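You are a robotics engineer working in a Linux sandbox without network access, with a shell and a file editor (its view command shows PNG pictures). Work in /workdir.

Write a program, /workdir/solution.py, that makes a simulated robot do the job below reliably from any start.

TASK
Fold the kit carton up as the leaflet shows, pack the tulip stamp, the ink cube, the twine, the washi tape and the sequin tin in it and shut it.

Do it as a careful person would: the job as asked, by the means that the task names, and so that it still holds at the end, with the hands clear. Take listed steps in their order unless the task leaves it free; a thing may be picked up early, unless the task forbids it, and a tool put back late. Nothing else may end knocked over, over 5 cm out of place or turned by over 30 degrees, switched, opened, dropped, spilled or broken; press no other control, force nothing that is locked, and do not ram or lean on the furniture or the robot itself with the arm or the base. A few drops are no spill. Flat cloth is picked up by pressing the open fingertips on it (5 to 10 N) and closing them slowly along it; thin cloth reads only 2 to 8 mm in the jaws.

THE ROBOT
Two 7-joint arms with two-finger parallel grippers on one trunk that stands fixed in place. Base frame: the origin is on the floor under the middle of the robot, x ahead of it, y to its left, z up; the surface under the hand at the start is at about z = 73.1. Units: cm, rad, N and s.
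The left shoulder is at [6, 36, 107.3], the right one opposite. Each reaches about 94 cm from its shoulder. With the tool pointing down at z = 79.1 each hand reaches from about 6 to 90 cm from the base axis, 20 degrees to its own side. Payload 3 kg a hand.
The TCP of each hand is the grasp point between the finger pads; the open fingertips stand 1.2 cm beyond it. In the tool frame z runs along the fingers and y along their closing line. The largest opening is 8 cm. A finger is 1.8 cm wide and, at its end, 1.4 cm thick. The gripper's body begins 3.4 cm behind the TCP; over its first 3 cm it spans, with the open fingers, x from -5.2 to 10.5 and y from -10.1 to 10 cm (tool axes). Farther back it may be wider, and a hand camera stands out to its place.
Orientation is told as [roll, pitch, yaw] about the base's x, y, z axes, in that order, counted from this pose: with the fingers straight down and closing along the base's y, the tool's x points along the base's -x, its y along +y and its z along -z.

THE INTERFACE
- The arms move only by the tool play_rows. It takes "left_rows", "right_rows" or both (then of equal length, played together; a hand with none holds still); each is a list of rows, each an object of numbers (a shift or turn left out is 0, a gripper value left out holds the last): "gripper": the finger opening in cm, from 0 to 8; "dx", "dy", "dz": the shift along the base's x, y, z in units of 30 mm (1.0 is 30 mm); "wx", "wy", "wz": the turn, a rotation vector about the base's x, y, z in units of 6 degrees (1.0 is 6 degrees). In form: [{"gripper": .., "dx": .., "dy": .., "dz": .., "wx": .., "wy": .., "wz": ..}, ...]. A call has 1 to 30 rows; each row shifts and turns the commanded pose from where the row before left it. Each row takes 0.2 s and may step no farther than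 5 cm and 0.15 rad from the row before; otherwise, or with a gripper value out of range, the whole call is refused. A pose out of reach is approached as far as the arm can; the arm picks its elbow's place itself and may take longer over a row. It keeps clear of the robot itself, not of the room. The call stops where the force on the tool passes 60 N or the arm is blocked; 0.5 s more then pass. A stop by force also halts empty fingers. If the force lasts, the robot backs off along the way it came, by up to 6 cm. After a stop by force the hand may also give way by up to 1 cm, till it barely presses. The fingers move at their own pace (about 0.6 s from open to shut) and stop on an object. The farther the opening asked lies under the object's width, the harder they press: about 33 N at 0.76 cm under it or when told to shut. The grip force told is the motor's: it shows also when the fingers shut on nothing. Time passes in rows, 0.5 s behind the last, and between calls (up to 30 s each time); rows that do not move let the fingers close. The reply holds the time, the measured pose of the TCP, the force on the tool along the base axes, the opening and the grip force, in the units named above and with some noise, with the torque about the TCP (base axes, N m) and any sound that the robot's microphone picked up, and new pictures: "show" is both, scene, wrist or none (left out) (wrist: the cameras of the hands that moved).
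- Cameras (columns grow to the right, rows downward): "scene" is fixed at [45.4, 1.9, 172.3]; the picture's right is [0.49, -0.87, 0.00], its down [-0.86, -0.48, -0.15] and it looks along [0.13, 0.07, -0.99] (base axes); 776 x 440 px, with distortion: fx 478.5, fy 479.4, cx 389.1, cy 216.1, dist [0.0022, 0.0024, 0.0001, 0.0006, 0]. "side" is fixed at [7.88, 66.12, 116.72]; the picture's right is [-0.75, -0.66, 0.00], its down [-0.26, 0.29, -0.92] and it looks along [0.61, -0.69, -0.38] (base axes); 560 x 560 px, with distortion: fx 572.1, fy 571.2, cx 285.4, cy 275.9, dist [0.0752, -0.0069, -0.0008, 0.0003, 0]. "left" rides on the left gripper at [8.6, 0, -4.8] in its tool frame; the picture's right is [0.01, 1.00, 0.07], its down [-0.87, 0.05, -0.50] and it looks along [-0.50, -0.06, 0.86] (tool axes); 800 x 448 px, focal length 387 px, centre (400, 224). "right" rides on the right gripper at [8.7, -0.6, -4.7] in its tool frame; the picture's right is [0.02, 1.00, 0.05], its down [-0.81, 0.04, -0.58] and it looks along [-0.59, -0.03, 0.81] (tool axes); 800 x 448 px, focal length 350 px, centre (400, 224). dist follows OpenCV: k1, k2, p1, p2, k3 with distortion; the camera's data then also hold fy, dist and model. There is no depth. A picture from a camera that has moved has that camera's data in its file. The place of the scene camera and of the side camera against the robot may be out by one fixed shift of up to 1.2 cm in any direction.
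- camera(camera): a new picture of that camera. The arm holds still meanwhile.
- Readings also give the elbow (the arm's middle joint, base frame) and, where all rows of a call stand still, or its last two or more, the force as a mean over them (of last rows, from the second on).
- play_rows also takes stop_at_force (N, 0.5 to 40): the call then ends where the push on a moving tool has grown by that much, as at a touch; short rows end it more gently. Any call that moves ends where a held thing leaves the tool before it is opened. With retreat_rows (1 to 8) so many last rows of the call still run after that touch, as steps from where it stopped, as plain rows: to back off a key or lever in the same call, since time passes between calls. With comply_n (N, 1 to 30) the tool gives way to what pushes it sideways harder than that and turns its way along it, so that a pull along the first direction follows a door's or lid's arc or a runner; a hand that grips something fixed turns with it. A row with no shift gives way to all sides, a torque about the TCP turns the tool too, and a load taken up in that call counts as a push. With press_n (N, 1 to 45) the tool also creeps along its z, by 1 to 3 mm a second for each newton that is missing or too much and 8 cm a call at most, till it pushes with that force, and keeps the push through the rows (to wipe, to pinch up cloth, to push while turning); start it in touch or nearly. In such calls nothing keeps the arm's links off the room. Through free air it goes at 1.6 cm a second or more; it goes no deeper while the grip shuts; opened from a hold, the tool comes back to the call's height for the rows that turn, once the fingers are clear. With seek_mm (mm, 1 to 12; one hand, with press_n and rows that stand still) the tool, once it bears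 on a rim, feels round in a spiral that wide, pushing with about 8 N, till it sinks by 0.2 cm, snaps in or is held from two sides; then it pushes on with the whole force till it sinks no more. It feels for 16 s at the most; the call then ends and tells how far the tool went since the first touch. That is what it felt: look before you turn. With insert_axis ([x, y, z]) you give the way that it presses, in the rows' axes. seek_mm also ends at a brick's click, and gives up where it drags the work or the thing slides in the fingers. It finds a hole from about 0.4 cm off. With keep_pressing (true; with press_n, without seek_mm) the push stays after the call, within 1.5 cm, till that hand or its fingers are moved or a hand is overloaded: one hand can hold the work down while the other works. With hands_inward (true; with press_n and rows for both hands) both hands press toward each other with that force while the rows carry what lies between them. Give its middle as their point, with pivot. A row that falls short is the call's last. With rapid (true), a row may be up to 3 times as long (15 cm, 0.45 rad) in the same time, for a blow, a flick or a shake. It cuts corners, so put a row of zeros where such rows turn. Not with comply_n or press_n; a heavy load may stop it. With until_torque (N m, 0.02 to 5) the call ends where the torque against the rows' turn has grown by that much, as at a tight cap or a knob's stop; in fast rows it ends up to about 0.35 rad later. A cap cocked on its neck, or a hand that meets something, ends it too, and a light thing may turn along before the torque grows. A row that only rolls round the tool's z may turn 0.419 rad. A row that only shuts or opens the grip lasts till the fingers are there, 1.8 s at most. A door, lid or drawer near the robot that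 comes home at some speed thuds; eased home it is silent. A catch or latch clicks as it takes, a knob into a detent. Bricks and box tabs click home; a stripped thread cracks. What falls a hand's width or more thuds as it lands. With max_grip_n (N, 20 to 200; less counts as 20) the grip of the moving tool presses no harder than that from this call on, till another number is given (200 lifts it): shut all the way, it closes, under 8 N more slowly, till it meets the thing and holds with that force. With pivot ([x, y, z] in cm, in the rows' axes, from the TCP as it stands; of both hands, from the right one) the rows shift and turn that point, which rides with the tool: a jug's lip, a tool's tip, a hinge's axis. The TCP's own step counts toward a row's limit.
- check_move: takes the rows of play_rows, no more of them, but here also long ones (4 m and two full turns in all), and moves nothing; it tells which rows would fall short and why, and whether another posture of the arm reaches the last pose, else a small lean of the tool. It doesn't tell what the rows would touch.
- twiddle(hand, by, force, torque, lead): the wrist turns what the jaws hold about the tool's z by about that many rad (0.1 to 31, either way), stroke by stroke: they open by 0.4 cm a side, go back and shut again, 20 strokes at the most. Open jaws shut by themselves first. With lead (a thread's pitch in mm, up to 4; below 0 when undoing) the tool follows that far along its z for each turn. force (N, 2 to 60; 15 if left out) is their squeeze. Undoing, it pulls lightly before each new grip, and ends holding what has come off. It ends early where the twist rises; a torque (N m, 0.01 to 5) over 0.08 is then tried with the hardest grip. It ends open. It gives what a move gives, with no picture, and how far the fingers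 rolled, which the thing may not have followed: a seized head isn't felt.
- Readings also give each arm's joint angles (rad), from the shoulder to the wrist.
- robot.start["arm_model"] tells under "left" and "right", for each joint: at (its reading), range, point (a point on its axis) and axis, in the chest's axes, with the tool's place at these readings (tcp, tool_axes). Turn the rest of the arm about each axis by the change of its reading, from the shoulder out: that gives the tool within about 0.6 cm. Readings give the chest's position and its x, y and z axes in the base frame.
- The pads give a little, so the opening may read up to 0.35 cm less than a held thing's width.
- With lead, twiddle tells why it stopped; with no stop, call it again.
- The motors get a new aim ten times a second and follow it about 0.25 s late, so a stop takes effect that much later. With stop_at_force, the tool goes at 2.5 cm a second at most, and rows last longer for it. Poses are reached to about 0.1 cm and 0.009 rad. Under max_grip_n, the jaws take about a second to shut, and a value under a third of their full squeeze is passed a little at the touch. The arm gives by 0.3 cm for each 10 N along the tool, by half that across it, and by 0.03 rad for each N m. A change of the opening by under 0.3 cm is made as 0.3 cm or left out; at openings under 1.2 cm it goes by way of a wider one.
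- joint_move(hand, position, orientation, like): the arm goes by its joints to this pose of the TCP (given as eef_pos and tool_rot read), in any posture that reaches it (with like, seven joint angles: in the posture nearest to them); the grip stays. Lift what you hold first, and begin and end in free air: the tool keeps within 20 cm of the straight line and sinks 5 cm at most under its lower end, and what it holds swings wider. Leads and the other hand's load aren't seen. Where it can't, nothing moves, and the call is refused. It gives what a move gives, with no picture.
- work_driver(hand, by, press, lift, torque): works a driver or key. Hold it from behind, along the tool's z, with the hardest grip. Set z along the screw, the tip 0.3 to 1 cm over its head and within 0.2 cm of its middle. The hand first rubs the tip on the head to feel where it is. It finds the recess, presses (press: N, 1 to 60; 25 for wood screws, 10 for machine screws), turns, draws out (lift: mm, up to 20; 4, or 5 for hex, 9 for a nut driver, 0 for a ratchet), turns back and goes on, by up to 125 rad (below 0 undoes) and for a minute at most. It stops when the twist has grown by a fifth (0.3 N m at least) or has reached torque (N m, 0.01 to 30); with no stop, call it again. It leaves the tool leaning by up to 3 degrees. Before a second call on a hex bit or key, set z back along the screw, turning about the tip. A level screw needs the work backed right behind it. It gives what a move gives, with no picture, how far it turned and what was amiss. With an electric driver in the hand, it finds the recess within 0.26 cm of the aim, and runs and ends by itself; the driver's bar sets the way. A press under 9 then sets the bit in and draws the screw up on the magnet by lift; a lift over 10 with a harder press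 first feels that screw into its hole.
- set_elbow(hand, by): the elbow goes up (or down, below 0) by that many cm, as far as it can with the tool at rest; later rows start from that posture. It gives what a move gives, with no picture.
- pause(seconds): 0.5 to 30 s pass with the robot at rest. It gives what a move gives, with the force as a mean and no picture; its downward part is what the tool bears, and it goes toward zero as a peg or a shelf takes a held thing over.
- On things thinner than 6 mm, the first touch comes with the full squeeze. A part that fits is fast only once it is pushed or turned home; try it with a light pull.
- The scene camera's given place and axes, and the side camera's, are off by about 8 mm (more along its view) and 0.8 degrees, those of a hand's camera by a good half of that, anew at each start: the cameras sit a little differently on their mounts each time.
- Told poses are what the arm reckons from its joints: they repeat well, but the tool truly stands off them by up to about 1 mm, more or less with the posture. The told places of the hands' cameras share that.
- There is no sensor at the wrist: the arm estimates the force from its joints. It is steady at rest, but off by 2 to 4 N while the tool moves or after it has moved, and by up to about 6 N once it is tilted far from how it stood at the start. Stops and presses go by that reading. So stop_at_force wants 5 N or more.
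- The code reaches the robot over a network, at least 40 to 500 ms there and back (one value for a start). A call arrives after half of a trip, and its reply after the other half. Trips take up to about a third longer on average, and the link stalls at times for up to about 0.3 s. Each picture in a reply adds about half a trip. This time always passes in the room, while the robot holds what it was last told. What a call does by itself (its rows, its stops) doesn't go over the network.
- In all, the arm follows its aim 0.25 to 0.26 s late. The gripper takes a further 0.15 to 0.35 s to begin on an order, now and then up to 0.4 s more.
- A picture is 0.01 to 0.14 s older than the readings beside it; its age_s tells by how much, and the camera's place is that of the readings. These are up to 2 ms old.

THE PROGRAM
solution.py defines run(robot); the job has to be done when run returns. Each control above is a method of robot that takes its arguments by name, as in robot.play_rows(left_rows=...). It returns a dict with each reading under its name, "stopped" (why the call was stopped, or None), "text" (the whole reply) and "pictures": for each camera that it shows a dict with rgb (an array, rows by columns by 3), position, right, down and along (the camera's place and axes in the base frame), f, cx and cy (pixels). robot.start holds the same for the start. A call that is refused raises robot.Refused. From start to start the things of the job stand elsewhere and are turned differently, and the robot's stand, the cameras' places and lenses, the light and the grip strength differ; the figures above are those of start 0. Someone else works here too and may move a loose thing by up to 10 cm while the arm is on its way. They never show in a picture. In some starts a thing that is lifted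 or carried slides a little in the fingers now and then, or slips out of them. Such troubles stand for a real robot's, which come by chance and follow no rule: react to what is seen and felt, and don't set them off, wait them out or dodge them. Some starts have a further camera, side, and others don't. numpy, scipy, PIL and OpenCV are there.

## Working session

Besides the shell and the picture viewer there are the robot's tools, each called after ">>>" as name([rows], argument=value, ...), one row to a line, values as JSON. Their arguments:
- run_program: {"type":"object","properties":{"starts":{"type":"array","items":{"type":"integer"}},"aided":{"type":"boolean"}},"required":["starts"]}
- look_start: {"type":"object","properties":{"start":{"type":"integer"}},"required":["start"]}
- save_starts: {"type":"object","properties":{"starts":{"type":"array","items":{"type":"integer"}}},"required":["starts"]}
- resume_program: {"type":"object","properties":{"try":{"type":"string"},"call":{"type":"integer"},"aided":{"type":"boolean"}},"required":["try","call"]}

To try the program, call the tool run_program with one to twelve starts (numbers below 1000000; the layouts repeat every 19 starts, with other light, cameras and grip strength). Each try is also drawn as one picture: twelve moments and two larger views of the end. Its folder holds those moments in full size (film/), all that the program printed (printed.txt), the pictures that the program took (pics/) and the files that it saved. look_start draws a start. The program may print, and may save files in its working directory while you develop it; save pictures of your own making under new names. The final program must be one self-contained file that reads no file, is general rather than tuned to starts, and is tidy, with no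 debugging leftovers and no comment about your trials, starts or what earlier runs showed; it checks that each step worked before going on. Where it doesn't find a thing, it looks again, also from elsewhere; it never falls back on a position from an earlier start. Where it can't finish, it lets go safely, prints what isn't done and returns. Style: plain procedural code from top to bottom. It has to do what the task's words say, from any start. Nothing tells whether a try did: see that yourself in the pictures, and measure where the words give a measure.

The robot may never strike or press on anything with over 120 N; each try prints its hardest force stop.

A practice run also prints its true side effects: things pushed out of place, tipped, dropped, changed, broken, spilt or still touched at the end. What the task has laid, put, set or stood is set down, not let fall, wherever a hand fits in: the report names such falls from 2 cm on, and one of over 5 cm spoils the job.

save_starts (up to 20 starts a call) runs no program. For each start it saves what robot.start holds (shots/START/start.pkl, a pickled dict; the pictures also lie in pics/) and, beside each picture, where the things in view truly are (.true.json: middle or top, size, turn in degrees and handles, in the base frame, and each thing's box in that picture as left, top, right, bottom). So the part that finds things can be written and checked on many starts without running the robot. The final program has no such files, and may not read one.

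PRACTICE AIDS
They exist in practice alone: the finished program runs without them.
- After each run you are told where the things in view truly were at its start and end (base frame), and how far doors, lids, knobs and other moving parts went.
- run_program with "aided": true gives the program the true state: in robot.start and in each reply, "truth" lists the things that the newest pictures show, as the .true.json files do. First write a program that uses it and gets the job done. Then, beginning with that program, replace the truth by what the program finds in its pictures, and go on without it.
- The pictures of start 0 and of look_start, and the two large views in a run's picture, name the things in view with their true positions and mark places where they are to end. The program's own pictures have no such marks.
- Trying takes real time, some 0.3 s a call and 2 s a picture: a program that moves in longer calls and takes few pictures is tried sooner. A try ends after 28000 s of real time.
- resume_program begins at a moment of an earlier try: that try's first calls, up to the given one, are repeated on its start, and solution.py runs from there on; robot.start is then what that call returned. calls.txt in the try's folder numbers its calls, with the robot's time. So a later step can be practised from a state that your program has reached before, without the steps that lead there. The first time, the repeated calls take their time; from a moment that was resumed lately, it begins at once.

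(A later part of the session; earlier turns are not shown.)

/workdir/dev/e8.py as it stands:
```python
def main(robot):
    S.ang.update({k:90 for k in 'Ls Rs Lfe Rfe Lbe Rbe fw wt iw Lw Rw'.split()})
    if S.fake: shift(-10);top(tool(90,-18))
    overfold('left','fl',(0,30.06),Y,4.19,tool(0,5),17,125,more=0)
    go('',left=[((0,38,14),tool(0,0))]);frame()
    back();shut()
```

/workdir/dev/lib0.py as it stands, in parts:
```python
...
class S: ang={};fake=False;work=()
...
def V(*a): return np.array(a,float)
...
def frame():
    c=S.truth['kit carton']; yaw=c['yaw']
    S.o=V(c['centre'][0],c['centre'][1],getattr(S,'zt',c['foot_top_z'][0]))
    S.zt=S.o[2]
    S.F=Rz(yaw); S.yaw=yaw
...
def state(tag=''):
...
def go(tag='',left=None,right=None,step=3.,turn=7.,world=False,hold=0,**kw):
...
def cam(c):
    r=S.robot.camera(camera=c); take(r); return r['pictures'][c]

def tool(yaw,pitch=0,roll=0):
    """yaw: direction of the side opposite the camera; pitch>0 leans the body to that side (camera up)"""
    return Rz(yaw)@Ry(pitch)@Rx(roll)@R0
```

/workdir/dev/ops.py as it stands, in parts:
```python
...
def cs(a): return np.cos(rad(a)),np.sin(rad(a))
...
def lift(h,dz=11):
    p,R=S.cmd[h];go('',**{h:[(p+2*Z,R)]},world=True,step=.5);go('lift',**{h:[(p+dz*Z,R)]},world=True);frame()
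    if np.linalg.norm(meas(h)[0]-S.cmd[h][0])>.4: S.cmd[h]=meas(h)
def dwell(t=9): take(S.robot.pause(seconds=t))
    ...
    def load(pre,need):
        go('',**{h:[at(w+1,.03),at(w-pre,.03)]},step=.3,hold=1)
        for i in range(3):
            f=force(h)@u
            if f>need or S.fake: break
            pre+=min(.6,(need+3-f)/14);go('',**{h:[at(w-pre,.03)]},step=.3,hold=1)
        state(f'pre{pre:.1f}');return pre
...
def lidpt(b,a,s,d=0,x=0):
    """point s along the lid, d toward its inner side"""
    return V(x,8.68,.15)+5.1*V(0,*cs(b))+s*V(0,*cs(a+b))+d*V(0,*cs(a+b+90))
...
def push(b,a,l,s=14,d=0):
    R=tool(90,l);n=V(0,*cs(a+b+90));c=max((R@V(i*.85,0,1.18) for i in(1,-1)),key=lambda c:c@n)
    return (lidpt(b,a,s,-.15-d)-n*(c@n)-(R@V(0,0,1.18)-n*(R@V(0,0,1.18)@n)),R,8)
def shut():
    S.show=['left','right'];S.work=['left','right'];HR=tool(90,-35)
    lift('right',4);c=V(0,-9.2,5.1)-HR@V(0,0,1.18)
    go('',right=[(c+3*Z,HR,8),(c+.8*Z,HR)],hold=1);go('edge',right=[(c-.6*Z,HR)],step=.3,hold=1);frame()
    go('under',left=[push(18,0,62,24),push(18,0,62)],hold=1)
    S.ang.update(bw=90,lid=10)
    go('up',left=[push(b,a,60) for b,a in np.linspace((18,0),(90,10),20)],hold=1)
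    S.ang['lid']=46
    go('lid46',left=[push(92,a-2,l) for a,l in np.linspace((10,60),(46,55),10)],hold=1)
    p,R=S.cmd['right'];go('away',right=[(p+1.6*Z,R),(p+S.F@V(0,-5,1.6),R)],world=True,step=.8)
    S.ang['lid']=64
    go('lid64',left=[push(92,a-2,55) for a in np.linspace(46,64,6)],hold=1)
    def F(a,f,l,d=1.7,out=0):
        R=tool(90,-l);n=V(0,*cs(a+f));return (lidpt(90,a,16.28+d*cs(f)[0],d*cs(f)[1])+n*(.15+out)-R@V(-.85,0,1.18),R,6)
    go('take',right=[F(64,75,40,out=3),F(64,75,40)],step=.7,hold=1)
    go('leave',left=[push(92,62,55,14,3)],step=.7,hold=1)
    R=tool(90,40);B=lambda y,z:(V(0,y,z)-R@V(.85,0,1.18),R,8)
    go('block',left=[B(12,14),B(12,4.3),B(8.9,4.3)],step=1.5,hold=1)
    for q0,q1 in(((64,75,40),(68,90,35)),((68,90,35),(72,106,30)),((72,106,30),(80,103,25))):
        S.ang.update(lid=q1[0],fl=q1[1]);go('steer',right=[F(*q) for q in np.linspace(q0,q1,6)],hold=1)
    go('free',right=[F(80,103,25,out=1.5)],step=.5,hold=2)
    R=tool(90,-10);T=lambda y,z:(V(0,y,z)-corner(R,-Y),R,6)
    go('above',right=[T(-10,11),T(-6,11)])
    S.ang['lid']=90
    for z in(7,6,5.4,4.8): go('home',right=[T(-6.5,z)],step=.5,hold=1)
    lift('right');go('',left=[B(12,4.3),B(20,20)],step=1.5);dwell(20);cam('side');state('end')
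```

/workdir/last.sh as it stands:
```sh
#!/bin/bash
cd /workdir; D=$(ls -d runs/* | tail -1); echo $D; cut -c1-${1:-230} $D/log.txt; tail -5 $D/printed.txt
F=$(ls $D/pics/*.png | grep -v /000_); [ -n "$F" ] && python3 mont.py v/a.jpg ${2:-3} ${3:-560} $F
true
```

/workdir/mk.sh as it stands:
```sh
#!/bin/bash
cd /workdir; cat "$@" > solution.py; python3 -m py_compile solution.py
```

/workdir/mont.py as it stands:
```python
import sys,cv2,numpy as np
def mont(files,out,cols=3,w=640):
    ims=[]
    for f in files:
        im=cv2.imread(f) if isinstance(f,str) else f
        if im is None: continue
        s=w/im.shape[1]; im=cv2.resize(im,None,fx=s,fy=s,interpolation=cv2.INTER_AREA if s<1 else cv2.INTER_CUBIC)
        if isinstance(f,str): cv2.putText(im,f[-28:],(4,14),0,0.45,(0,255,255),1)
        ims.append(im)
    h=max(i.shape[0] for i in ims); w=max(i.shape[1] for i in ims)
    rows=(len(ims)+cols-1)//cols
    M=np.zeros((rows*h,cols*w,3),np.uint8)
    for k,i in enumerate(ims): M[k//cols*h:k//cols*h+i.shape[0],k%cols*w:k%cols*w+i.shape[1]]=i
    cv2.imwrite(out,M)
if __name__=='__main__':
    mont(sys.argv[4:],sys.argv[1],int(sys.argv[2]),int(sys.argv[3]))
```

```bash
cd /workdir && cut -c1-260 runs/037_start32/log.txt; echo; cut -c1-260 runs/036_start32/log.txt; cat runs/037_start32/calls.txt | tail -40 | cut -c1-150; python3 - <<E
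import json
for t in json.load(open('shots/13/pics/000_scene.true.json'))['things']: print(t)
E
```

```text
over t586 n2 L[0.02,36.65,2.53] F[-2,0,0] g0.0 R[-0.12,-9.38,6.39] F[-4,1,23] g8.0 C[0.0,0.0,0.1] y0 t0 Ls=89 Rs=89 Rfe=90 fw=90 wt=82 iw=98 Rw=96 fl=23
fold t594 n4 L[0.1,29.55,4.08] F[-1,3,1] g0.0 R[-0.08,-9.39,6.39] F[-4,1,23] g8.0 C[0.1,0.0,0.1] y0 t0 Ls=89 Rfe=90 fw=90 wt=82 iw=98 lid=1 Lw=96 Rw=96 fl=128
dwelt t604 n5 L[0.1,29.53,4.08] F[-1,3,1] g0.0 R[-0.06,-9.37,6.4] F[-3,1,23] g8.0 C[0.1,0.0,0.1] y0 t0 Ls=89 Rfe=90 fw=90 wt=82 iw=98 lid=1 Lw=96 Rw=96 fl=129
off t608 n6 L[0.06,32.92,12.33] F[0,1,0] g0.0 R[-0.05,-9.36,6.4] F[-3,1,22] g8.0 C[0.1,0.0,0.1] y0 t0 Ls=89 Rs=89 Rfe=90 fw=90 wt=82 iw=98 Rw=96 fl=76
near t614 n8 L[0.06,37.57,3.78] F[0,0,1] g7.96 R[-0.15,-9.35,6.4] F[-2,0,22] g8.0 C[0.0,0.0,0.1] y0 t0 Ls=89 Rs=89 Rfe=90 fw=90 wt=82 iw=98 Rw=96 fl=76
tip t617 n9 L[0.08,37.57,3.79] F[0,0,1] g7.96 R[-0.13,-11.06,6.23] F[0,0,17] g8.0 C[0.0,-0.5,2.7] y0 t17 Ls=89 Rs=89 Rfe=90 Lbe=90 fw=90 wt=82 iw=97 lid=-1 fl=76
side t617 n10 L[0.08,37.57,3.79] F[0,0,1] g7.96 R[-0.13,-11.06,6.23] F[0,0,17] g8.0 C[0.0,-0.5,2.7] y0 t17 Ls=89 Rs=89 Lbe=90 Rbe=90 fw=90 wt=82 iw=97 lid=-1 fl=76
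under t620 n11 L[0.16,28.57,3.78] F[-1,2,1] g7.96 R[-0.13,-11.07,6.23] F[0,1,17] g8.0 C[0.0,-0.5,2.8] y0 t18 Ls=89 Rs=89 fw=90 wt=82 iw=97 lid=-1 Lw=96 Rw=96 fl=79
untip t622 n12 L[0.11,28.6,3.79] F[-1,1,1] g7.96 R[-0.12,-9.4,6.38] F[-2,-2,21] g8.0 C[0.0,0.0,0.3] y0 t1 Ls=89 Rs=89 fw=90 wt=82 iw=97 lid=6 Lw=96 Rw=96 fl=76
up t627 n13 L[0.1,6.84,19.61] F[-1,1,2] g7.96 R[-0.09,-9.38,6.38] F[-2,0,22] g8.0 C[0.1,0.0,0.3] y0 t1 Ls=89 Rs=89 fw=90 wt=82 iw=97 lid=12 Lw=96 Rw=96 fl=76
dwelt t637 n14 L[0.11,6.86,19.6] F[-1,1,2] g7.96 R[-0.07,-9.38,6.38] F[-2,0,21] g8.0 C[0.1,0.0,0.2] y0 t1 Ls=89 Rs=89 fw=90 wt=82 iw=97 lid=12 Lw=96 Rw=96 fl=76
side t637 n15 L[0.11,6.86,19.6] F[-1,1,2] g7.96 R[-0.07,-9.38,6.38] F[-2,0,21] g8.0 C[0.1,0.0,0.2] y0 t1 Ls=89 Rs=89 fw=90 wt=82 iw=97 lid=12 Lw=96 Rw=96 fl=76
down t643 n16 L[0.07,37.66,8.77] F[0,0,1] g7.96 R[-0.05,-9.35,6.39] F[0,0,21] g8.0 C[0.1,0.0,0.1] y0 t0 Ls=89 Rs=89 Lbe=90 Rbe=90 fw=90 wt=82 iw=97 fl=76
side t643 n17 L[0.07,37.66,8.77] F[0,0,1] g7.96 R[-0.05,-9.35,6.39] F[0,0,21] g8.0 C[0.1,0.0,0.1] y0 t0 Ls=89 Rs=89 Lbe=90 Rbe=90 fw=90 wt=82 iw=97 fl=76
lift t647 n19 L[0.01,37.59,8.75] F[0,0,2] g7.96 R[-0.39,-9.41,9.52] F[0,2,0] g7.98 C[-0.1,0.0,0.1] y0 t0 Ls=89 Rs=89 Lbe=90 Rbe=90 fw=90 wt=82 iw=97 fl=76
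edge t651 n21 L[0.07,37.64,8.77] F[0,0,2] g7.96 R[-0.01,-9.83,6.0] F[-2,2,18] g8.0 C[0.0,0.0,0.1] y0 t0 Ls=89 Rs=89 Lbe=90 Rbe=90 fw=90 wt=82 iw=97 fl=76
under t653 n22 L[0.08,28.09,5.69] F[-1,1,2] g7.96 R[0.0,-9.84,6.0] F[-2,2,18] g8.0 C[0.0,0.0,0.1] y0 t0 Ls=89 Rs=89 fw=90 wt=82 iw=97 Lw=96 Rw=96 fl=76
up t658 n23 L[0.11,7.64,19.7] F[0,1,1] g7.96 R[0.04,-9.89,6.02] F[-2,1,19] g8.0 C[0.0,0.0,0.2] y0 t1 Ls=89 Rs=89 fw=90 wt=82 iw=97 lid=9 Lw=96 Rw=96 fl=76
lid46 t661 n24 L[0.11,-0.44,15.94] F[-1,2,1] g7.96 R[0.06,-9.93,6.02] F[-1,1,18] g8.0 C[0.1,0.0,0.4] y0 t2 Ls=89 Rs=89 fw=90 wt=82 iw=97 lid=46 Lw=96 Rw=96 fl=76
away t664 n25 L[0.14,-0.46,15.93] F[-1,1,2] g7.96 R[-0.07,-14.84,7.04] F[2,2,2] g7.98 C[0.1,-0.7,0.1] y0 t0 Ls=89 Rs=89 fw=90 wt=82 iw=97 lid=44 Lw=96 Rw=96 fl=76
lid64 t666 n26 L[0.12,-2.96,12.61] F[1,1,2] g7.96 R[-0.06,-14.83,7.04] F[1,2,2] g7.98 C[0.1,-0.9,0.1] y0 t0 Ls=89 Rs=89 fw=90 wt=82 iw=97 lid=62 Lw=96 Rw=96 fl=76
take t671 n27 L[0.12,-2.96,12.58] F[0,1,2] g7.96 R[-0.06,-8.48,11.6] F[1,1,1] g5.98 C[0.1,0.0,0.1] y0 t0 Ls=89 Rs=89 fw=90 wt=82 iw=97 lid=64 Lw=96 Rw=96 fl=79
leave t673 n28 L[0.14,-1.65,15.28] F[0,0,1] g7.96 R[-0.05,-8.5,11.61] F[1,1,1] g5.98 C[0.1,0.2,0.1] y0 t0 Ls=89 Rs=89 fw=90 wt=82 iw=97 lid=62 Lw=96 Rw=96 fl=79
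block t678 n29 L[0.12,10.23,4.68] F[-1,0,0] g7.96 R[-0.05,-8.52,11.62] F[2,2,2] g5.98 C[0.2,-0.1,0.1] y0 t0 Lbe=90 Rbe=90 fw=90 wt=82 iw=97 bw=89 lid=58 Lw=96 fl=91
steer t680 n30 L[0.11,10.24,4.69] F[-2,1,0] g7.96 R[-0.04,-8.5,10.37] F[1,2,2] g5.98 C[0.2,-4.8,0.1] y0 t0 Ls=89 Rs=89 Lbe=90 Rbe=90 fw=90 wt=82 iw=97 bw=56 lid=37
steer t683 n31 L[0.12,10.25,4.68] F[0,1,0] g7.96 R[-0.01,-8.23,9.21] F[-1,2,1] g5.98 C[0.2,-5.0,0.1] y0 t0 Ls=89 Rs=89 Lbe=90 Rbe=90 fw=90 wt=82 iw=97 bw=56 lid=37
steer t685 n32 L[0.12,10.26,4.68] F[-1,0,1] g7.96 R[0.01,-8.57,7.09] F[2,2,2] g5.98 C[0.2,-5.3,0.1] y0 t0 Ls=89 Rs=89 Lbe=90 Rbe=90 fw=90 wt=82 iw=97 bw=55 lid=37
free t687 n33 L[0.12,10.25,4.68] F[-1,0,1] g7.96 R[-0.05,-10.06,7.02] F[0,3,0] g5.98 C[0.2,-5.4,0.1] y0 t0 Ls=89 Rs=89 Lbe=90 Rbe=90 fw=90 wt=82 iw=97 bw=54 lid=37
above t689 n34 L[0.12,10.25,4.69] F[-1,0,1] g7.96 R[0.02,-6.97,12.03] F[0,-1,-1] g5.98 C[0.2,-5.6,0.1] y0 t0 Ls=89 Rs=89 Lbe=90 Rbe=90 fw=90 wt=82 iw=97 bw=54 lid=37
home t692 n35 L[0.12,10.25,4.68] F[-1,0,1] g7.96 R[-0.05,-7.46,8.04] F[0,1,1] g5.98 C[0.2,-5.7,0.1] y0 t0 Ls=89 Rs=89 Lbe=90 Rbe=90 fw=90 wt=82 iw=97 bw=53 lid=36
home t694 n36 L[0.12,10.25,4.68] F[-1,0,1] g7.96 R[-0.02,-7.5,7.05] F[0,0,1] g5.98 C[0.2,-5.8,0.1] y0 t0 Ls=89 Rs=89 Lbe=90 Rbe=90 fw=90 wt=82 iw=97 bw=53 lid=36
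home t695 n37 L[0.12,10.25,4.68] F[-1,0,1] g7.96 R[-0.03,-7.5,6.43] F[0,1,0] g5.98 C[0.2,-5.8,0.1] y0 t0 Ls=89 Rs=89 Lbe=90 Rbe=90 fw=90 wt=82 iw=97 bw=53 lid=36
home t697 n38 L[0.12,10.26,4.68] F[-1,0,1] g7.96 R[-0.03,-7.48,5.86] F[0,0,1] g5.98 C[0.2,-5.9,0.1] y0 t0 Ls=89 Rs=89 Lbe=90 Rbe=90 fw=90 wt=82 iw=97 bw=53 lid=36
lift t700 n40 L[0.13,10.25,4.67] F[-1,0,0] g7.96 R[-0.06,-7.55,16.84] F[1,0,1] g5.98 C[0.2,-6.0,0.1] y0 t0 Lbe=90 Rbe=90 wt=82 iw=97 bw=53 lid=36 Lw=96 Rw=96 fl=77
end t725 n43 L[0.1,16.63,13.57] F[0,0,1] g7.96 R[-0.23,-1.48,16.88] F[1,0,-1] g5.98 C[0.0,-13.9,0.1] y0 t0 Ls=89 Rs=89 Lbe=89 Rbe=90 bw=40 lid=33 Lw=96 Rw=96 fl=89

lift t648 n3 L[0.06,28.05,5.76] F[1,0,1] g7.96 R[-0.4,-9.42,9.5] F[0,1,0] g7.98 C[-0.1,0.0,0.1] y0 t0 Ls=89 Rfe=90 fw=90 wt=83 iw=96 Lw=96 Rw=96 fl=99
edge t652 n5 L[0.15,28.1,5.78] F[0,0,0] g7.96 R[0.03,-9.78,6.05] F[-1,4,19] g7.98 C[0.0,0.0,0.1] y0 t0 Ls=89 Rs=89 Rfe=90 fw=90 wt=83 iw=96 Rw=96 fl=99
under t654 n6 L[0.02,28.27,5.64] F[0,1,1] g7.96 R[0.04,-9.81,6.05] F[-1,4,20] g7.98 C[0.0,0.0,0.2] y0 t0 Ls=89 Rs=89 Rfe=90 fw=90 wt=83 iw=96 Rw=96 fl=99
up t660 n7 L[0.0,7.74,19.65] F[0,0,2] g7.96 R[0.06,-9.92,6.03] F[-2,0,18] g7.98 C[0.0,0.0,0.3] y0 t1 Ls=89 Rfe=90 fw=90 wt=83 iw=96 lid=8 Lw=96 Rw=96 fl=99
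lid30 t662 n8 L[-0.01,2.74,18.11] F[-1,1,2] g7.96 R[0.08,-9.93,6.03] F[-3,0,18] g7.98 C[0.1,0.0,0.4] y0 t1 Ls=89 Rfe=90 fw=90 wt=83 iw=96 lid=29 Lw=96 Rw=96 fl=99
lid45 t664 n9 L[0.0,-0.21,16.0] F[0,2,1] g7.96 R[0.1,-9.93,6.03] F[-1,0,19] g7.98 C[0.1,0.0,0.3] y0 t1 Ls=89 Rfe=90 fw=90 wt=83 iw=96 lid=45 Lw=96 Rw=96 fl=99
lid60 t667 n10 L[-0.02,-2.45,13.37] F[0,0,2] g7.96 R[0.11,-9.9,6.02] F[0,1,19] g7.98 C[0.1,0.0,0.3] y0 t1 Ls=89 Rfe=90 fw=90 wt=83 iw=96 lid=60 Lw=96 Rw=96 fl=99
lid70 t669 n11 L[-0.01,-3.52,11.31] F[0,0,1] g7.96 R[0.1,-9.82,6.02] F[0,1,16] g7.98 C[0.1,0.0,0.2] y0 t1 Ls=89 Rfe=90 fw=90 wt=83 iw=96 lid=70 Lw=96 Rw=96 fl=99
lid80 t672 n12 L[-0.03,-4.33,9.15] F[0,0,2] g7.96 R[0.11,-9.8,6.03] F[-1,1,16] g7.98 C[0.1,0.0,0.2] y0 t0 Ls=89 Rfe=90 fw=90 wt=83 iw=96 lid=80 Lw=96 Rw=96 fl=99
lid90 t674 n13 L[0.01,-4.83,6.86] F[-1,1,2] g7.98 R[0.11,-9.8,6.03] F[0,3,16] g7.98 C[0.1,0.0,0.2] y0 t0 Ls=89 Rfe=90 fw=90 wt=83 iw=96 lid=90 Lw=96 Rw=96 fl=99
lid92 t676 n14 L[-0.04,-4.8,6.44] F[0,-1,2] g7.96 R[0.11,-9.79,6.03] F[1,3,17] g7.98 C[0.1,0.0,0.2] y0 t0 Ls=89 Rfe=90 fw=90 wt=83 iw=96 lid=92 Lw=96 Rw=96 fl=99
lid94 t679 n15 L[-0.03,-4.79,6.25] F[-2,0,9] g7.96 R[0.11,-9.78,6.03] F[1,3,17] g7.98 C[0.1,0.0,0.1] y0 t0 Ls=90 Rfe=90 fw=90 wt=83 iw=96 lid=92 Lw=96 Rw=96 fl=99
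rel t681 n16 L[-0.02,-4.61,7.39] F[0,0,1] g7.96 R[0.11,-9.82,6.02] F[0,2,17] g7.98 C[0.1,0.0,0.2] y0 t0 Ls=90 Rfe=90 fw=90 wt=83 iw=96 lid=90 Lw=96 Rw=96 fl=99
rel t682 n17 L[-0.07,-4.58,7.81] F[-1,0,2] g7.96 R[0.11,-9.81,6.02] F[0,3,17] g7.98 C[0.1,0.0,0.2] y0 t0 Ls=90 Rfe=90 fw=90 wt=83 iw=96 lid=88 Lw=96 Rw=96 fl=99
rel t684 n18 L[-0.02,-4.62,8.83] F[-1,0,1] g7.96 R[0.11,-9.82,6.02] F[1,2,17] g7.98 C[0.1,0.0,0.2] y0 t0 Ls=90 Rfe=90 fw=90 wt=83 iw=96 lid=85 Lw=96 Rw=96 fl=99
rel t686 n19 L[0.01,-4.56,10.85] F[-1,1,2] g7.98 R[0.12,-9.81,6.02] F[1,3,17] g7.98 C[0.1,0.0,0.2] y0 t0 Ls=90 Rfe=90 fw=90 wt=83 iw=96 lid=78 Lw=96 Rw=96 fl=99
lift t693 n22 L[0.02,24.95,19.97] F[0,0,0] g7.96 R[-0.05,-9.92,16.43] F[2,2,0] g7.98 C[0.1,0.0,0.1] y0 t0 Ls=90 Rs=90 Rfe=90 fw=90 wt=83 iw=96 lid=56 Lw=96 fl=99
end t714 n24 L[-0.1,24.98,19.98] F[0,0,1] g7.96 R[-0.15,-9.86,16.45] F[3,3,1] g7.98 C[0.0,0.0,0.1] y0 t0 Ls=90 Rs=90 fw=90 wt=83 iw=96 lid=56 Lw=96 Rw=96 fl=99
177 594.2 s play_rows
178 604.1 s pause
179 607.9 s play_rows
180 609.3 s play_rows
181 614.4 s play_rows
182 616.8 s play_rows
183 617.2 s camera
184 619.5 s play_rows
185 621.9 s play_rows
186 627.1 s play_rows
187 637.1 s pause
188 637.6 s camera
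189 643.0 s play_rows
190 643.4 s camera
191 645.5 s play_rows
192 646.7 s play_rows
193 648.7 s play_rows
194 650.8 s play_rows
195 653.0 s play_rows
196 658.1 s play_rows
197 661.3 s play_rows
198 664.0 s play_rows
199 666.4 s play_rows
200 670.8 s play_rows
201 672.9 s play_rows
202 678.1 s play_rows
203 680.5 s play_rows
204 682.9 s play_rows
205 685.3 s play_rows
206 687.3 s play_rows
207 689.2 s play_rows
208 692.2 s play_rows
209 693.8 s play_rows
210 695.4 s play_rows
211 696.9 s play_rows
212 698.8 s play_rows
213 700.4 s play_rows
214 704.4 s play_rows
215 725.4 s pause
216 725.8 s camera
{'name': 'kit carton', 'centre': [57.2, -1.3, 73.4], 'size': [16.3, 17.3, 0.3], 'yaw': -9.0, 'tilt': 0, 'foot_top_z': [73.3, 73.6], 'box': [275, 223, 409, 355]}
{'name': 'tulip stamp', 'centre': [81.4, 0.3, 74.3], 'size': [3.6, 4.4, 2.0], 'yaw': 153.0, 'tilt': 0, 'foot_top_z': [73.3, 75.3], 'box': [400, 164, 428, 194]}
{'name': 'kit carton inside', 'top': [57.3, -1.1, 73.6], 'size': [13.6, 13.6], 'yaw': -9.0}
{'name': 'ink cube', 'centre': [78.8, 13.1, 74.2], 'size': [3.4, 3.4, 1.9], 'yaw': -39.0, 'tilt': 0, 'foot_top_z': [73.3, 75.2], 'box': [340, 141, 362, 164]}
{'name': 'twine', 'centre': [71.6, -18.4, 74.3], 'size': [3.9, 3.9, 2.0], 'yaw': -81.0, 'tilt': 0, 'foot_top_z': [73.3, 75.3], 'box': [456, 266, 479, 289]}
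{'name': 'washi tape', 'centre': [80.9, -32.5, 74.1], 'size': [4.4, 4.4, 1.7], 'yaw': 16.0, 'tilt': 0, 'foot_top_z': [73.3, 75.0], 'box': [550, 269, 578, 296]}
{'name': 'sequin tin', 'centre': [77.4, -5.0, 74.2], 'size': [4.7, 4.7, 1.8], 'yaw': -159.0, 'tilt': 0, 'foot_top_z': [73.3, 75.1], 'box': [412, 197, 438, 224]}
{'name': 'kit carton lid', 'centre': [60.6, 20.4, 73.4], 'moves': 'turns', 'axis': [0.99, -0.15, 0.0], 'pivot': [59.3, 12.4, 73.4], 'now': 0.0, 'shut_open': [90.0, 0.0], 'box': [200, 151, 321, 263]}
{'name': 'kit carton back wall', 'centre': [58.9, 9.8, 73.4], 'moves': 'turns', 'axis': [0.99, -0.15, 0.0], 'pivot': [58.6, 7.3, 73.4], 'now': -0.0, 'shut_open': [90.0, 0.0], 'box': [256, 205, 341, 284]}
{'name': 'kit carton left lid wing', 'centre': [51.0, 22.2, 73.4], 'handles': [[49.7, 23.6, 73.4]], 'moves': 'turns', 'axis': [0.15, 0.99, 0.0], 'pivot': [52.9, 21.6, 73.4], 'now': 0.0, 'shut_open': [90.0, 0.0], 'box': [190, 206, 255, 265]}
{'name': 'kit carton left back ear', 'centre': [48.4, 11.4, 73.4], 'handles': [[49.7, 13.4, 73.4]], 'moves': 'turns', 'axis': [0.99, -0.15, 0.0], 'pivot': [47.8, 8.6, 73.4], 'now': 0.0, 'shut_open': [90.0, 0.0], 'box': [238, 265, 275, 304]}
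{'name': 'kit carton right lid wing', 'centre': [70.2, 19.3, 73.4], 'handles': [[71.9, 20.2, 73.4]], 'moves': 'turns', 'axis': [-0.15, -0.99, 0.0], 'pivot': [68.2, 19.3, 73.4], 'now': 0.0, 'shut_open': [90.0, 0.0], 'box': [266, 144, 322, 204]}
{'name': 'kit carton lid flap', 'centre': [62.1, 30.5, 73.4], 'handles': [[62.3, 31.9, 73.4]], 'moves': 'turns', 'axis': [0.99, -0.15, 0.0], 'pivot': [61.8, 28.5, 73.4], 'now': 0.0, 'shut_open': [90.0, 0.0], 'box': [193, 165, 230, 202]}
{'name': 'kit carton right back ear', 'centre': [69.5, 8.2, 73.4], 'handles': [[69.4, 10.4, 73.4]], 'moves': 'turns', 'axis': [0.99, -0.15, 0.0], 'pivot': [69.2, 5.3, 73.4], 'now': 0.0, 'shut_open': [90.0, 0.0], 'box': [322, 190, 361, 223]}
{'name': 'kit carton inner wall', 'centre': [54.7, -18.0, 73.4], 'handles': [[54.4, -19.7, 73.4]], 'moves': 'turns', 'axis': [-0.99, 0.15, 0.0], 'pivot': [55.1, -15.5, 73.4], 'now': 0.0, 'shut_open': [90.0, 0.0], 'box': [367, 312, 450, 397]}
{'name': 'kit carton wall top', 'centre': [55.1, -15.2, 73.4], 'moves': 'turns', 'axis': [-0.99, 0.15, 0.0], 'pivot': [55.2, -14.9, 73.4], 'now': -0.0, 'shut_open': [90.0, 0.0], 'box': [365, 310, 431, 377]}
```

```bash
cd /workdir && python3 - <<'E'
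s=open('dev/ops.py').read()
i=s.index('def shut():')
s=s[:i]+'''def shut():
    S.show=['left','right'];S.work=['left','right'];HR=tool(90,-35)
    lift('right',4);c=V(0,-9.2,5.1)-HR@V(0,0,1.18)
    go('',right=[(c+3*Z,HR,8),(c+.8*Z,HR)],hold=1);go('edge',right=[(c-.6*Z,HR)],step=.3,hold=1);frame()
    go('under',left=[push(18,0,62,24),push(18,0,62)],hold=1)
    S.ang.update(bw=90,lid=10)
    go('up',left=[push(b,a,60) for b,a in np.linspace((18,0),(90,10),20)],hold=1)
    S.ang['lid']=46
    go('lid46',left=[push(90,a,60,s) for a,s in list(np.linspace((10,14),(30,14),5))+list(np.linspace((30,14),(46,6),10))],hold=1)
    p,R=S.cmd['right'];go('away',right=[(p+1.6*Z,R),(p+S.F@V(0,-7,1.6),R)],world=True,step=.8)
    S.ang['lid']=66
    go('lid66',left=[push(90,a,62,6) for a in np.linspace(46,66,6)],hold=1)
    tuck()
def tuck():
    g=4.4
    def T(y,z,rho=11,g=g):
        R=tool(0,0,rho);return (V(0,y,z)-R@V(0,-g/2,1.18),R,g)
    def F(a,f,d=2.2):
        p=lidpt(90,a,16.28+d*cs(f)[0],d*cs(f)[1])+.15*V(0,*cs(a+f));return T(*p[1:])
    p,R,_=F(72,60)
    go('',right=[(V(0,-19,15),tool(60,-20),g),(p+V(0,-4,6),R,g),(p+4*Z,R,g)]);S.ang['lid']=72
    go('take',right=[(p,R,g)],step=.7,hold=1);cam('side')
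    R=tool(90,55);B=lambda y,z:(V(0,y,z)-R@V(-.85,0,1.18),R,8)
    go('leave',left=[push(90,66,62,6,2),B(12,9)],step=1,hold=1)
    go('block',left=[B(12,3.6),B(8.85,3.6)],step=1,hold=1);cam('side')
    for q0,q1 in(((72,60),(72,85)),((72,85),(72,106)),((72,106),(79,103))):
        S.ang.update(lid=q1[0],fl=q1[1]);go('steer',right=[F(*q) for q in np.linspace(q0,q1,6)],hold=1)
    cam('side')
    go('free',right=[T(-8.6,6.4,5)],step=.5,hold=1)
    S.ang.update(lid=90,fl=90)
    go('home',right=[T(-10,6.2,5)],step=.5,hold=1)
    for z in(5.4,5,4.6): go('home',right=[T(-10,z,5)],step=.5,hold=1)
    lift('right');go('',left=[B(12,3.6),B(16,12)],step=1.5);cam('side');state('end');dwell(30);cam('scene');state('end')
'''
open('dev/ops.py','w').write(s)
E
sed -i 's/17,125,more=0/17,95,more=0/' dev/e8.py && ./mk.sh dev/lib0.py dev/ops.py dev/e8.py && python3 dev/fake.py 13
```

```text
top card(-0.3, 'rtip', 'fw')
over card(-0.3, 'rtip', 'fw')
fold card(-0.3, 'rtip', 'fw')
off card(-0.3, 'rtip', 'fw')
near card(-0.3, 'rtip', 'fw')
under card(-0.0, 'lbody', 'fl')
untip card(-0.0, 'lbody', 'fl')
take arms(1.0, 'cam', 'body')
```

```bash
cd /workdir && sed -i 's/push(90,a,62,6) for/push(90,a,68,6) for/; s/push(90,66,62,6,2)/push(90,66,68,6,2)/' dev/ops.py && ./mk.sh dev/lib0.py dev/ops.py dev/e8.py && python3 dev/fake.py 13
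```

```text
top card(-0.3, 'rtip', 'fw')
over card(-0.3, 'rtip', 'fw')
fold card(-0.3, 'rtip', 'fw')
off card(-0.3, 'rtip', 'fw')
near card(-0.3, 'rtip', 'fw')
under card(-0.0, 'lbody', 'fl')
untip card(-0.0, 'lbody', 'fl')
```

>>> resume_program(try="035_start32", call=174, aided=true)

```text
start 32: the program ran to its end; ended at 737 s after 46 calls; force stops 0; side effects: none; picture: runs/038_start32/film.png
truly, at the start (base frame, cm): kit carton middle [57.2, -1.3, 73.4], turned -9.0 degrees; tulip stamp middle [81.4, 0.3, 74.3], turned 153.0 degrees; kit carton inside top [57.3, -1.1, 73.6], turned -9.0 degrees; ink cube middle [78.8, 13.1, 74.2], turned -39.0 degrees; twine middle [71.6, -18.4, 74.3], turned -81.0 degrees; washi tape middle [80.9, -32.5, 74.1], turned 16.0 degrees; sequin tin middle [77.4, -5.0, 74.2], turned -159.0 degrees; model window wall middle [62.9, -45.0, 79.6], turned -15.0 degrees; model tulip middle [51.6, -47.4, 76.9], turned -105.0 degrees; kit carton back wall middle [58.9, 9.8, 73.4], turned to -0.0 degrees (shut 90.0, open 0.0); kit carton inner wall middle [54.7, -18.0, 73.4], turned to 0.0 degrees (shut 90.0, open 0.0); kit carton lid middle [60.6, 20.4, 73.4], turned to 0.0 degrees (shut 90.0, open 0.0); kit carton wall top middle [55.1, -15.2, 73.4], turned to -0.0 degrees (shut 90.0, open 0.0); kit carton left lid wing middle [51.0, 22.2, 73.4], turned to 0.0 degrees (shut 90.0, open 0.0); kit carton left back ear middle [48.4, 11.4, 73.4], turned to 0.0 degrees (shut 90.0, open 0.0); kit carton right lid wing middle [70.2, 19.3, 73.4], turned to 0.0 degrees (shut 90.0, open 0.0)
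truly, at the end (base frame, cm): kit carton middle [58.3, -13.8, 73.4], turned 0.0 degrees; tulip stamp middle [81.4, 0.3, 74.3], turned 153.0 degrees; ink cube middle [78.8, 13.1, 74.2], turned -39.0 degrees; twine middle [71.7, -18.4, 74.3], turned -81.0 degrees; washi tape middle [80.9, -32.5, 74.1], turned 16.0 degrees; sequin tin middle [77.4, -5.0, 74.2], turned -159.0 degrees; kit carton wall top middle [58.3, -22.1, 78.6], turned to 82.7 degrees (shut 90.0, open 0.0); kit carton lid flap middle [58.3, -21.3, 78.1], turned to 90.9 degrees (shut 90.0, open 0.0); kit carton lid middle [58.3, -13.0, 79.4], turned to 86.9 degrees (shut 90.0, open 0.0); kit carton back wall middle [58.3, -5.0, 76.0], turned to 87.1 degrees (shut 90.0, open 0.0); kit carton left back ear middle [52.9, -5.4, 76.0], turned to 89.4 degrees (shut 90.0, open 0.0); kit carton inner wall middle [58.3, -21.8, 76.1], turned to 96.4 degrees (shut 90.0, open 0.0); kit carton front wall middle [58.3, -22.5, 76.0], turned to 89.5 degrees (shut 90.0, open 0.0); kit carton left lid wing middle [50.8, -13.5, 77.5], turned to 95.9 degrees (shut 90.0, open 0.0); kit carton right lid wing middle [65.8, -13.5, 77.5], turned to 95.3 degrees (shut 90.0, open 0.0); kit carton right side middle [66.5, -13.8, 76.0], turned to 89.2 degrees (shut 90.0, open 0.0)
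truly, parts that move: kit carton back wall turns from 90 (shut) to 0 (open) degrees: -0 at the start, -0 to 90.5 on the way, 87.1 at the end; kit carton inner wall turns from 90 (shut) to 0 (open) degrees: 0 at the start, 0 to 97.5 on the way, 96.4 at the end; kit carton lid turns from 90 (shut) to 0 (open) degrees: 0 at the start, -0.9 to 88.1 on the way, 86.9 at the end; kit carton wall top turns from 90 (shut) to 0 (open) degrees: -0 at the start, -0 to 82.7 on the way, 82.7 at the end; kit carton left lid wing turns from 90 (shut) to 0 (open) degrees: 0 at the start, 0 to 96.4 on the way, 95.9 at the end; kit carton left back ear turns from 90 (shut) to 0 (open) degrees: 0 at the start, 0 to 90 on the way, 89.4 at the end; kit carton right lid wing turns from 90 (shut) to 0 (open) degrees: 0 at the start, 0 to 95.8 on the way, 95.3 at the end; kit carton front wall turns from 90 (shut) to 0 (open) degrees: 89.5 at the start, 89.5 to 90.5 on the way, 89.5 at the end
```

```bash
cd /workdir && ./last.sh 200 3 520 | tail -28
```

```text
under t620 n11 L[0.08,28.6,3.81] F[-1,2,2] g7.96 R[-0.13,-11.07,6.22] F[-1,0,18] g8.0 C[0.0,-0.5,2.8] y0 t18 Ls=89 Rs=89 fw=90 wt=82 iw=97 Lw=96 Rw=96 fl=72
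untip t622 n12 L[0.05,28.57,3.79] F[-1,0,0] g7.98 R[-0.12,-9.44,6.4] F[-3,-2,21] g8.0 C[0.0,0.0,0.4] y0 t2 Ls=89 Rs=89 fw=90 wt=83 iw=96 lid=6 Lw=96 Rw=96 fl=57
up t627 n13 L[0.07,6.89,19.59] F[-1,2,2] g7.96 R[-0.09,-9.41,6.4] F[-2,-1,21] g8.0 C[0.1,0.0,0.2] y0 t1 Ls=89 Rs=89 fw=90 wt=83 iw=96 lid=12 Lw=96 Rw=96 fl=57
dwelt t637 n14 L[0.08,6.92,19.59] F[-1,2,2] g7.96 R[-0.08,-9.4,6.4] F[-2,-1,21] g8.0 C[0.1,0.0,0.2] y0 t1 Ls=89 Rs=89 fw=90 wt=83 iw=96 lid=12 Lw=96 Rw=96 fl=57
side t637 n15 L[0.08,6.92,19.59] F[-1,2,2] g7.96 R[-0.08,-9.4,6.4] F[-2,-1,21] g8.0 C[0.1,0.0,0.2] y0 t1 Ls=89 Rs=89 fw=90 wt=83 iw=96 lid=12 Lw=96 Rw=96 fl=57
down t643 n16 L[0.07,37.59,8.78] F[0,0,1] g7.96 R[-0.09,-9.36,6.37] F[-2,0,22] g8.0 C[0.1,0.0,0.1] y0 t0 Ls=89 Rs=89 Lbe=90 Rbe=90 fw=90 wt=83 iw=96 fl=57
side t643 n17 L[0.07,37.59,8.78] F[0,0,1] g7.96 R[-0.09,-9.36,6.37] F[-2,0,22] g8.0 C[0.1,0.0,0.1] y0 t0 Ls=89 Rs=89 Lbe=90 Rbe=90 fw=90 wt=83 iw=96 fl=57
lift t647 n19 L[-0.01,37.55,8.76] F[0,0,1] g7.96 R[-0.39,-9.4,9.46] F[-1,1,0] g7.98 C[-0.1,0.0,0.1] y0 t0 Ls=89 Rs=89 Lbe=90 Rbe=90 fw=90 wt=83 iw=96 fl=57
edge t651 n21 L[0.06,37.59,8.78] F[0,1,2] g7.96 R[0.01,-9.84,6.0] F[0,1,16] g7.98 C[0.0,0.0,0.1] y0 t0 Ls=89 Rs=89 Lbe=90 Rbe=90 fw=90 wt=83 iw=96 fl=57
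under t653 n22 L[0.08,28.04,5.67] F[-1,1,2] g7.96 R[0.02,-9.84,6.0] F[-2,2,18] g7.98 C[0.0,0.0,0.1] y0 t0 Ls=89 Rs=89 fw=90 wt=83 iw=96 Lw=96 Rw=96 fl=57
up t658 n23 L[0.08,7.61,19.73] F[-1,2,0] g7.96 R[0.04,-9.93,6.02] F[-2,1,17] g7.98 C[0.0,0.0,0.3] y0 t1 Ls=89 Rs=89 fw=90 wt=83 iw=96 lid=9 Lw=96 Rw=96 fl=57
lid46 t663 n24 L[0.09,5.57,10.31] F[1,0,5] g7.96 R[0.06,-9.85,5.99] F[-1,2,16] g7.98 C[0.0,0.0,0.1] y0 t0 Lbe=90 Rbe=90 fw=90 wt=83 iw=96 bw=90 lid=46 Lw=96 Rw=96
away t666 n25 L[0.1,5.55,10.33] F[0,0,4] g7.96 R[-0.01,-16.87,7.08] F[0,4,1] g7.98 C[0.0,-0.1,0.1] y0 t0 Lbe=90 Rbe=90 fw=90 wt=83 iw=96 bw=90 lid=45 Lw=96 Rw=96
lid66 t668 n26 L[0.13,4.48,8.86] F[0,0,4] g7.96 R[-0.01,-16.87,7.09] F[0,4,1] g7.98 C[0.0,-0.5,0.1] y0 t0 Lbe=90 Rbe=90 fw=90 wt=83 iw=96 bw=90 lid=63 Lw=96 Rw=96
take t675 n28 L[0.12,4.48,8.82] F[0,1,1] g7.96 R[-0.03,-6.6,10.57] F[0,1,0] g4.39 C[0.0,0.2,0.1] y0 t0 Lbe=90 Rbe=90 fw=90 wt=83 iw=96 bw=90 lid=72 Rw=96 fl=57
leave t679 n30 L[0.09,12.37,10.43] F[1,0,1] g7.96 R[-0.02,-6.6,10.58] F[2,1,1] g4.39 C[0.0,0.4,0.1] y0 t0 Lbe=90 Rbe=90 fw=90 wt=83 iw=96 bw=90 lid=71 Lw=96 fl=57
block t682 n31 L[0.2,9.32,4.93] F[0,3,2] g7.96 R[0.0,-6.76,10.62] F[0,-2,2] g4.41 C[0.0,-1.0,0.1] y0 t0 Lbe=90 Rbe=90 fw=90 wt=83 iw=96 bw=90 lid=69 Lw=96 fl=85
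steer t685 n33 L[0.21,9.39,4.9] F[0,4,1] g7.96 R[0.01,-6.02,9.98] F[0,-4,3] g4.43 C[0.0,-1.2,0.1] y0 t0 Lbe=90 Rbe=90 fw=90 wt=83 iw=96 bw=87 lid=75 Lw=96 fl=105
steer t687 n34 L[0.27,9.55,4.87] F[0,6,2] g7.96 R[0.06,-5.4,9.84] F[0,-7,2] g4.47 C[0.1,-1.1,0.1] y0 t0 Lbe=89 Rbe=89 fw=90 wt=83 iw=96 bw=86 lid=76 Lw=96 fl=118
steer t690 n35 L[0.29,9.61,4.91] F[0,8,2] g7.96 R[0.16,-5.8,8.23] F[-1,-10,8] g4.56 C[0.2,-1.0,0.1] y0 t0 Lbe=89 Rbe=89 fw=90 wt=83 iw=96 bw=87 lid=82 Lw=96 fl=114
free t693 n37 L[0.12,9.19,4.94] F[-1,0,1] g7.96 R[0.14,-6.41,8.16] F[0,2,8] g4.7 C[0.2,-1.1,0.1] y0 t0 Lbe=90 Rbe=90 fw=90 wt=83 iw=96 bw=90 lid=80 Lw=96 fl=106
home t694 n38 L[0.13,9.19,4.95] F[-1,0,1] g7.96 R[0.07,-7.79,7.91] F[1,3,5] g4.7 C[0.1,-2.5,0.1] y0 t0 Lbe=90 Rbe=90 fw=90 wt=83 iw=96 bw=90 lid=81 Lw=96 fl=105
home t696 n39 L[0.12,9.2,4.95] F[-1,0,1] g7.96 R[0.17,-7.84,7.22] F[1,-1,10] g4.75 C[0.2,-2.5,0.1] y0 t0 Lbe=90 Rbe=90 fw=90 wt=83 iw=96 bw=89 lid=86 Lw=96 fl=100
home t698 n40 L[0.12,9.2,4.96] F[-1,0,1] g7.96 R[0.18,-7.82,7.0] F[-2,-1,12] g4.77 C[0.2,-2.5,0.1] y0 t0 Lbe=90 Rbe=90 fw=90 wt=83 iw=96 bw=89 lid=87 Lw=96 fl=99
home t699 n41 L[0.1,9.2,4.97] F[-1,0,1] g7.96 R[0.15,-7.82,6.93] F[-3,-1,20] g4.77 C[0.2,-2.5,0.1] y0 t0 Lbe=90 Rbe=90 fw=90 wt=83 iw=96 bw=89 lid=88 Lw=96 fl=98
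lift t702 n43 L[0.15,9.19,4.92] F[0,0,0] g7.96 R[-0.01,-7.94,17.02] F[1,-1,-1] g4.39 C[0.0,-2.5,0.1] y0 t0 Rs=89 Lbe=89 Rbe=89 wt=83 bw=87 lid=87 Lw=96 Rw=95 fl=91
end t705 n45 L[0.09,16.31,13.4] F[-1,0,2] g7.96 R[-0.02,-5.4,17.02] F[0,0,-1] g4.39 C[0.0,0.0,0.1] y0 t0 Lbe=89 Rbe=89 fw=90 wt=83 iw=96 bw=87 lid=87 Lw=96 fl=91
end t736 n47 L[0.1,16.29,13.38] F[0,0,2] g7.96 R[-0.02,-5.4,17.01] F[0,0,-1] g4.39 C[0.0,0.0,0.1] y0 t0 Lbe=89 Rbe=89 fw=90 wt=83 iw=96 bw=87 lid=87 Lw=96 Rw=95 fl=91
```

View /workdir/v/a.jpg

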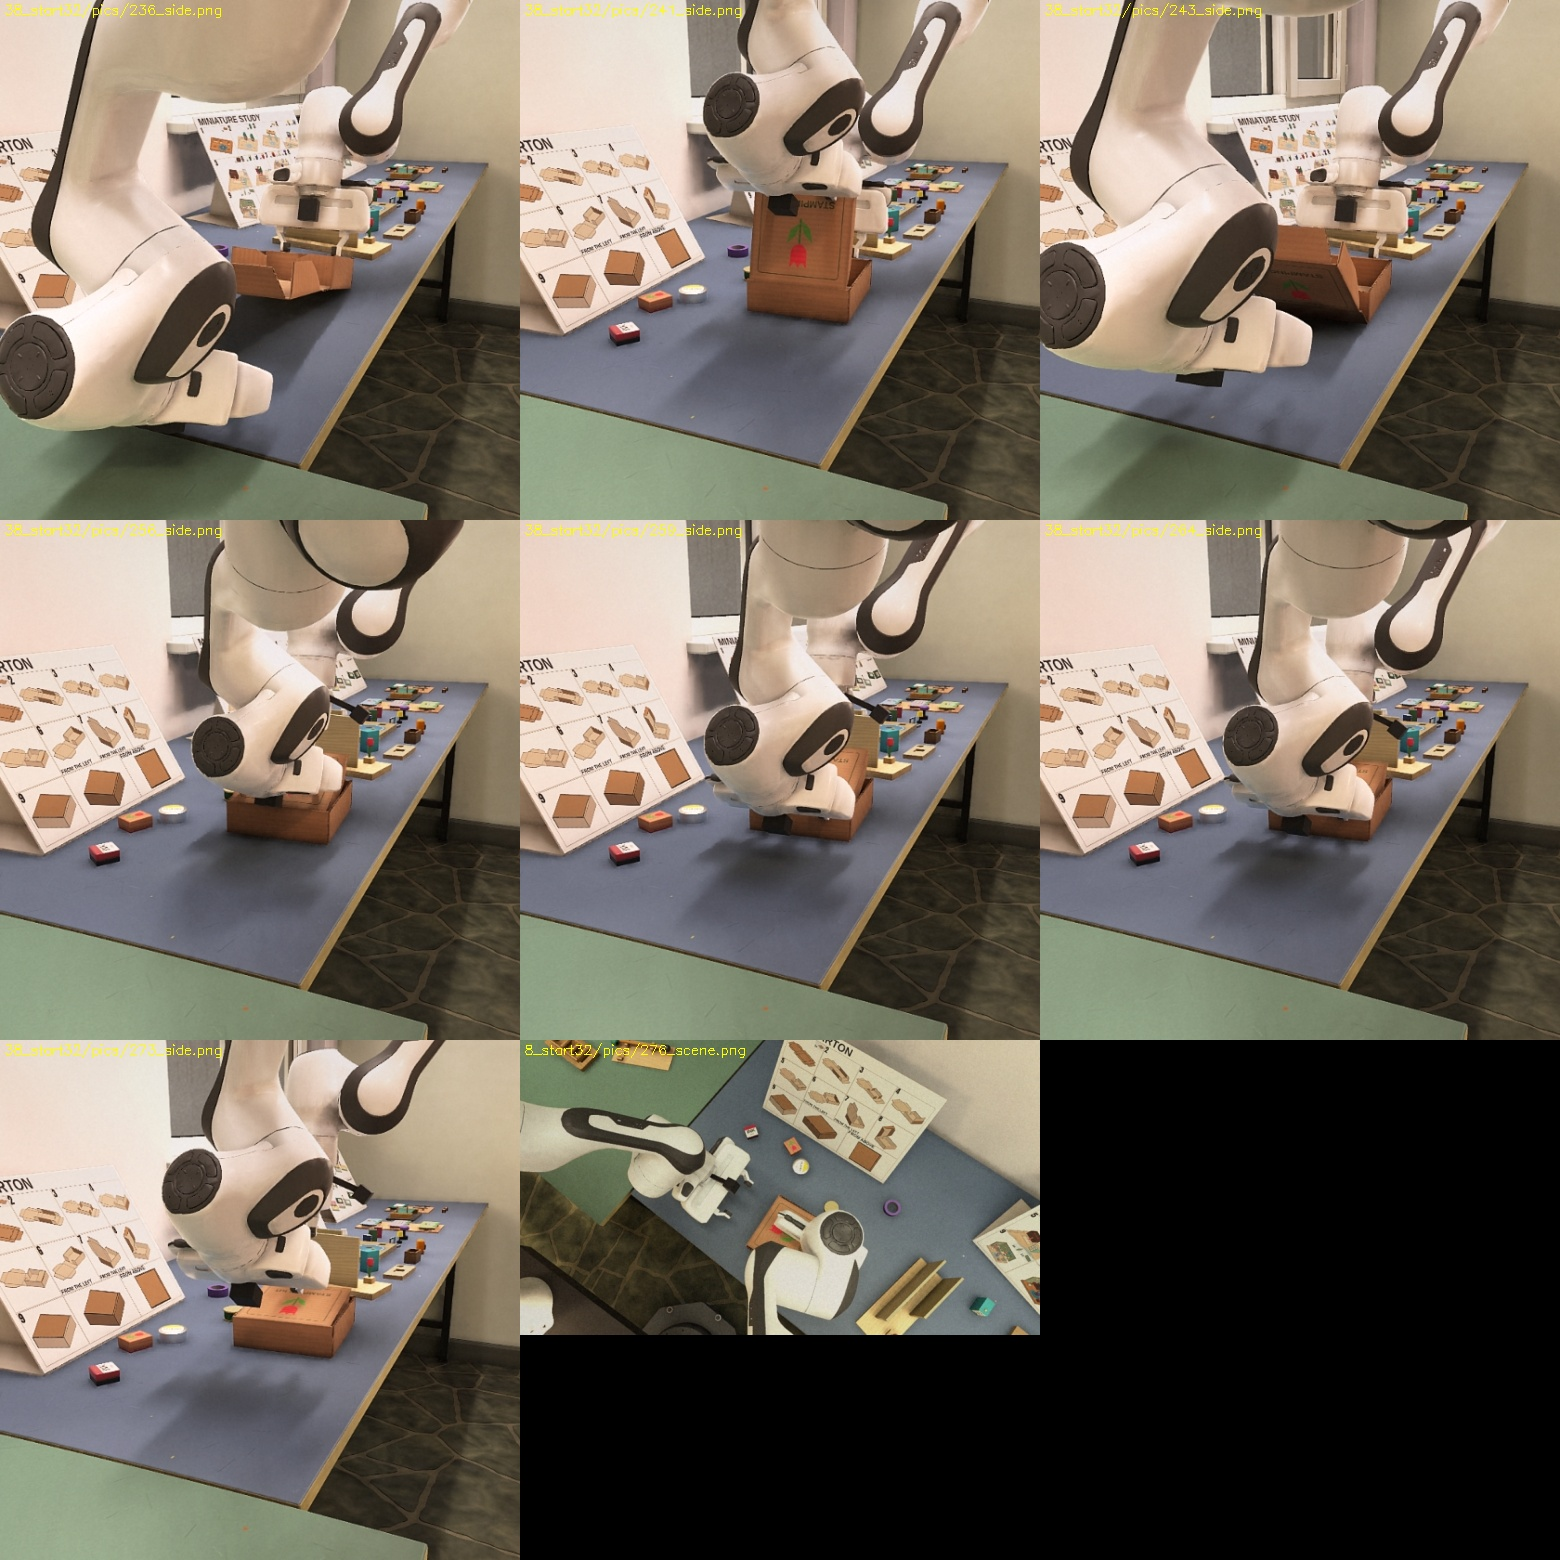

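```bash
cd /workdir && python3 - <<'E'
s=open('dev/ops.py').read()
s=s.replace("(V(0,y,z)-R@V(-.85,0,1.18),R,8)\n    go('leave'","(V(0,y,z)-R@V(.85,0,1.18),R,8)\n    go('leave'").replace("B(12,3.6)","B(12,4.4)").replace("B(8.85,3.6)","B(8.85,4.4)")
i=s.index("    go('free'")
s=s[:i]+'''    go('free',right=[F(79,103)[:2]+(8,)],hold=2)
    S.ang.update(lid=90,fl=90)
    go('home',right=[T(-11.5,6.5,8,8)],step=.5,hold=1)
    for z in(5,4.5,4,3.6): go('home',right=[T(-11.5,z,8,8)],step=.5,hold=1)
    dwell();state('dwelt')
    lift('right');go('',left=[B(12,4.4),B(16,12)],step=1.5);cam('side');state('end');dwell(30);cam('scene');state('end')
'''
open('dev/ops.py','w').write(s)
E
cat > dev/e9.py <<E
def main(robot):
    S.ang.update({k:90 for k in 'Ls Rs Lfe Rfe Lbe Rbe fw wt iw Lw Rw'.split()})
    shut()
E
./mk.sh dev/lib0.py dev/ops.py dev/e9.py
```

```text
(no output)
```

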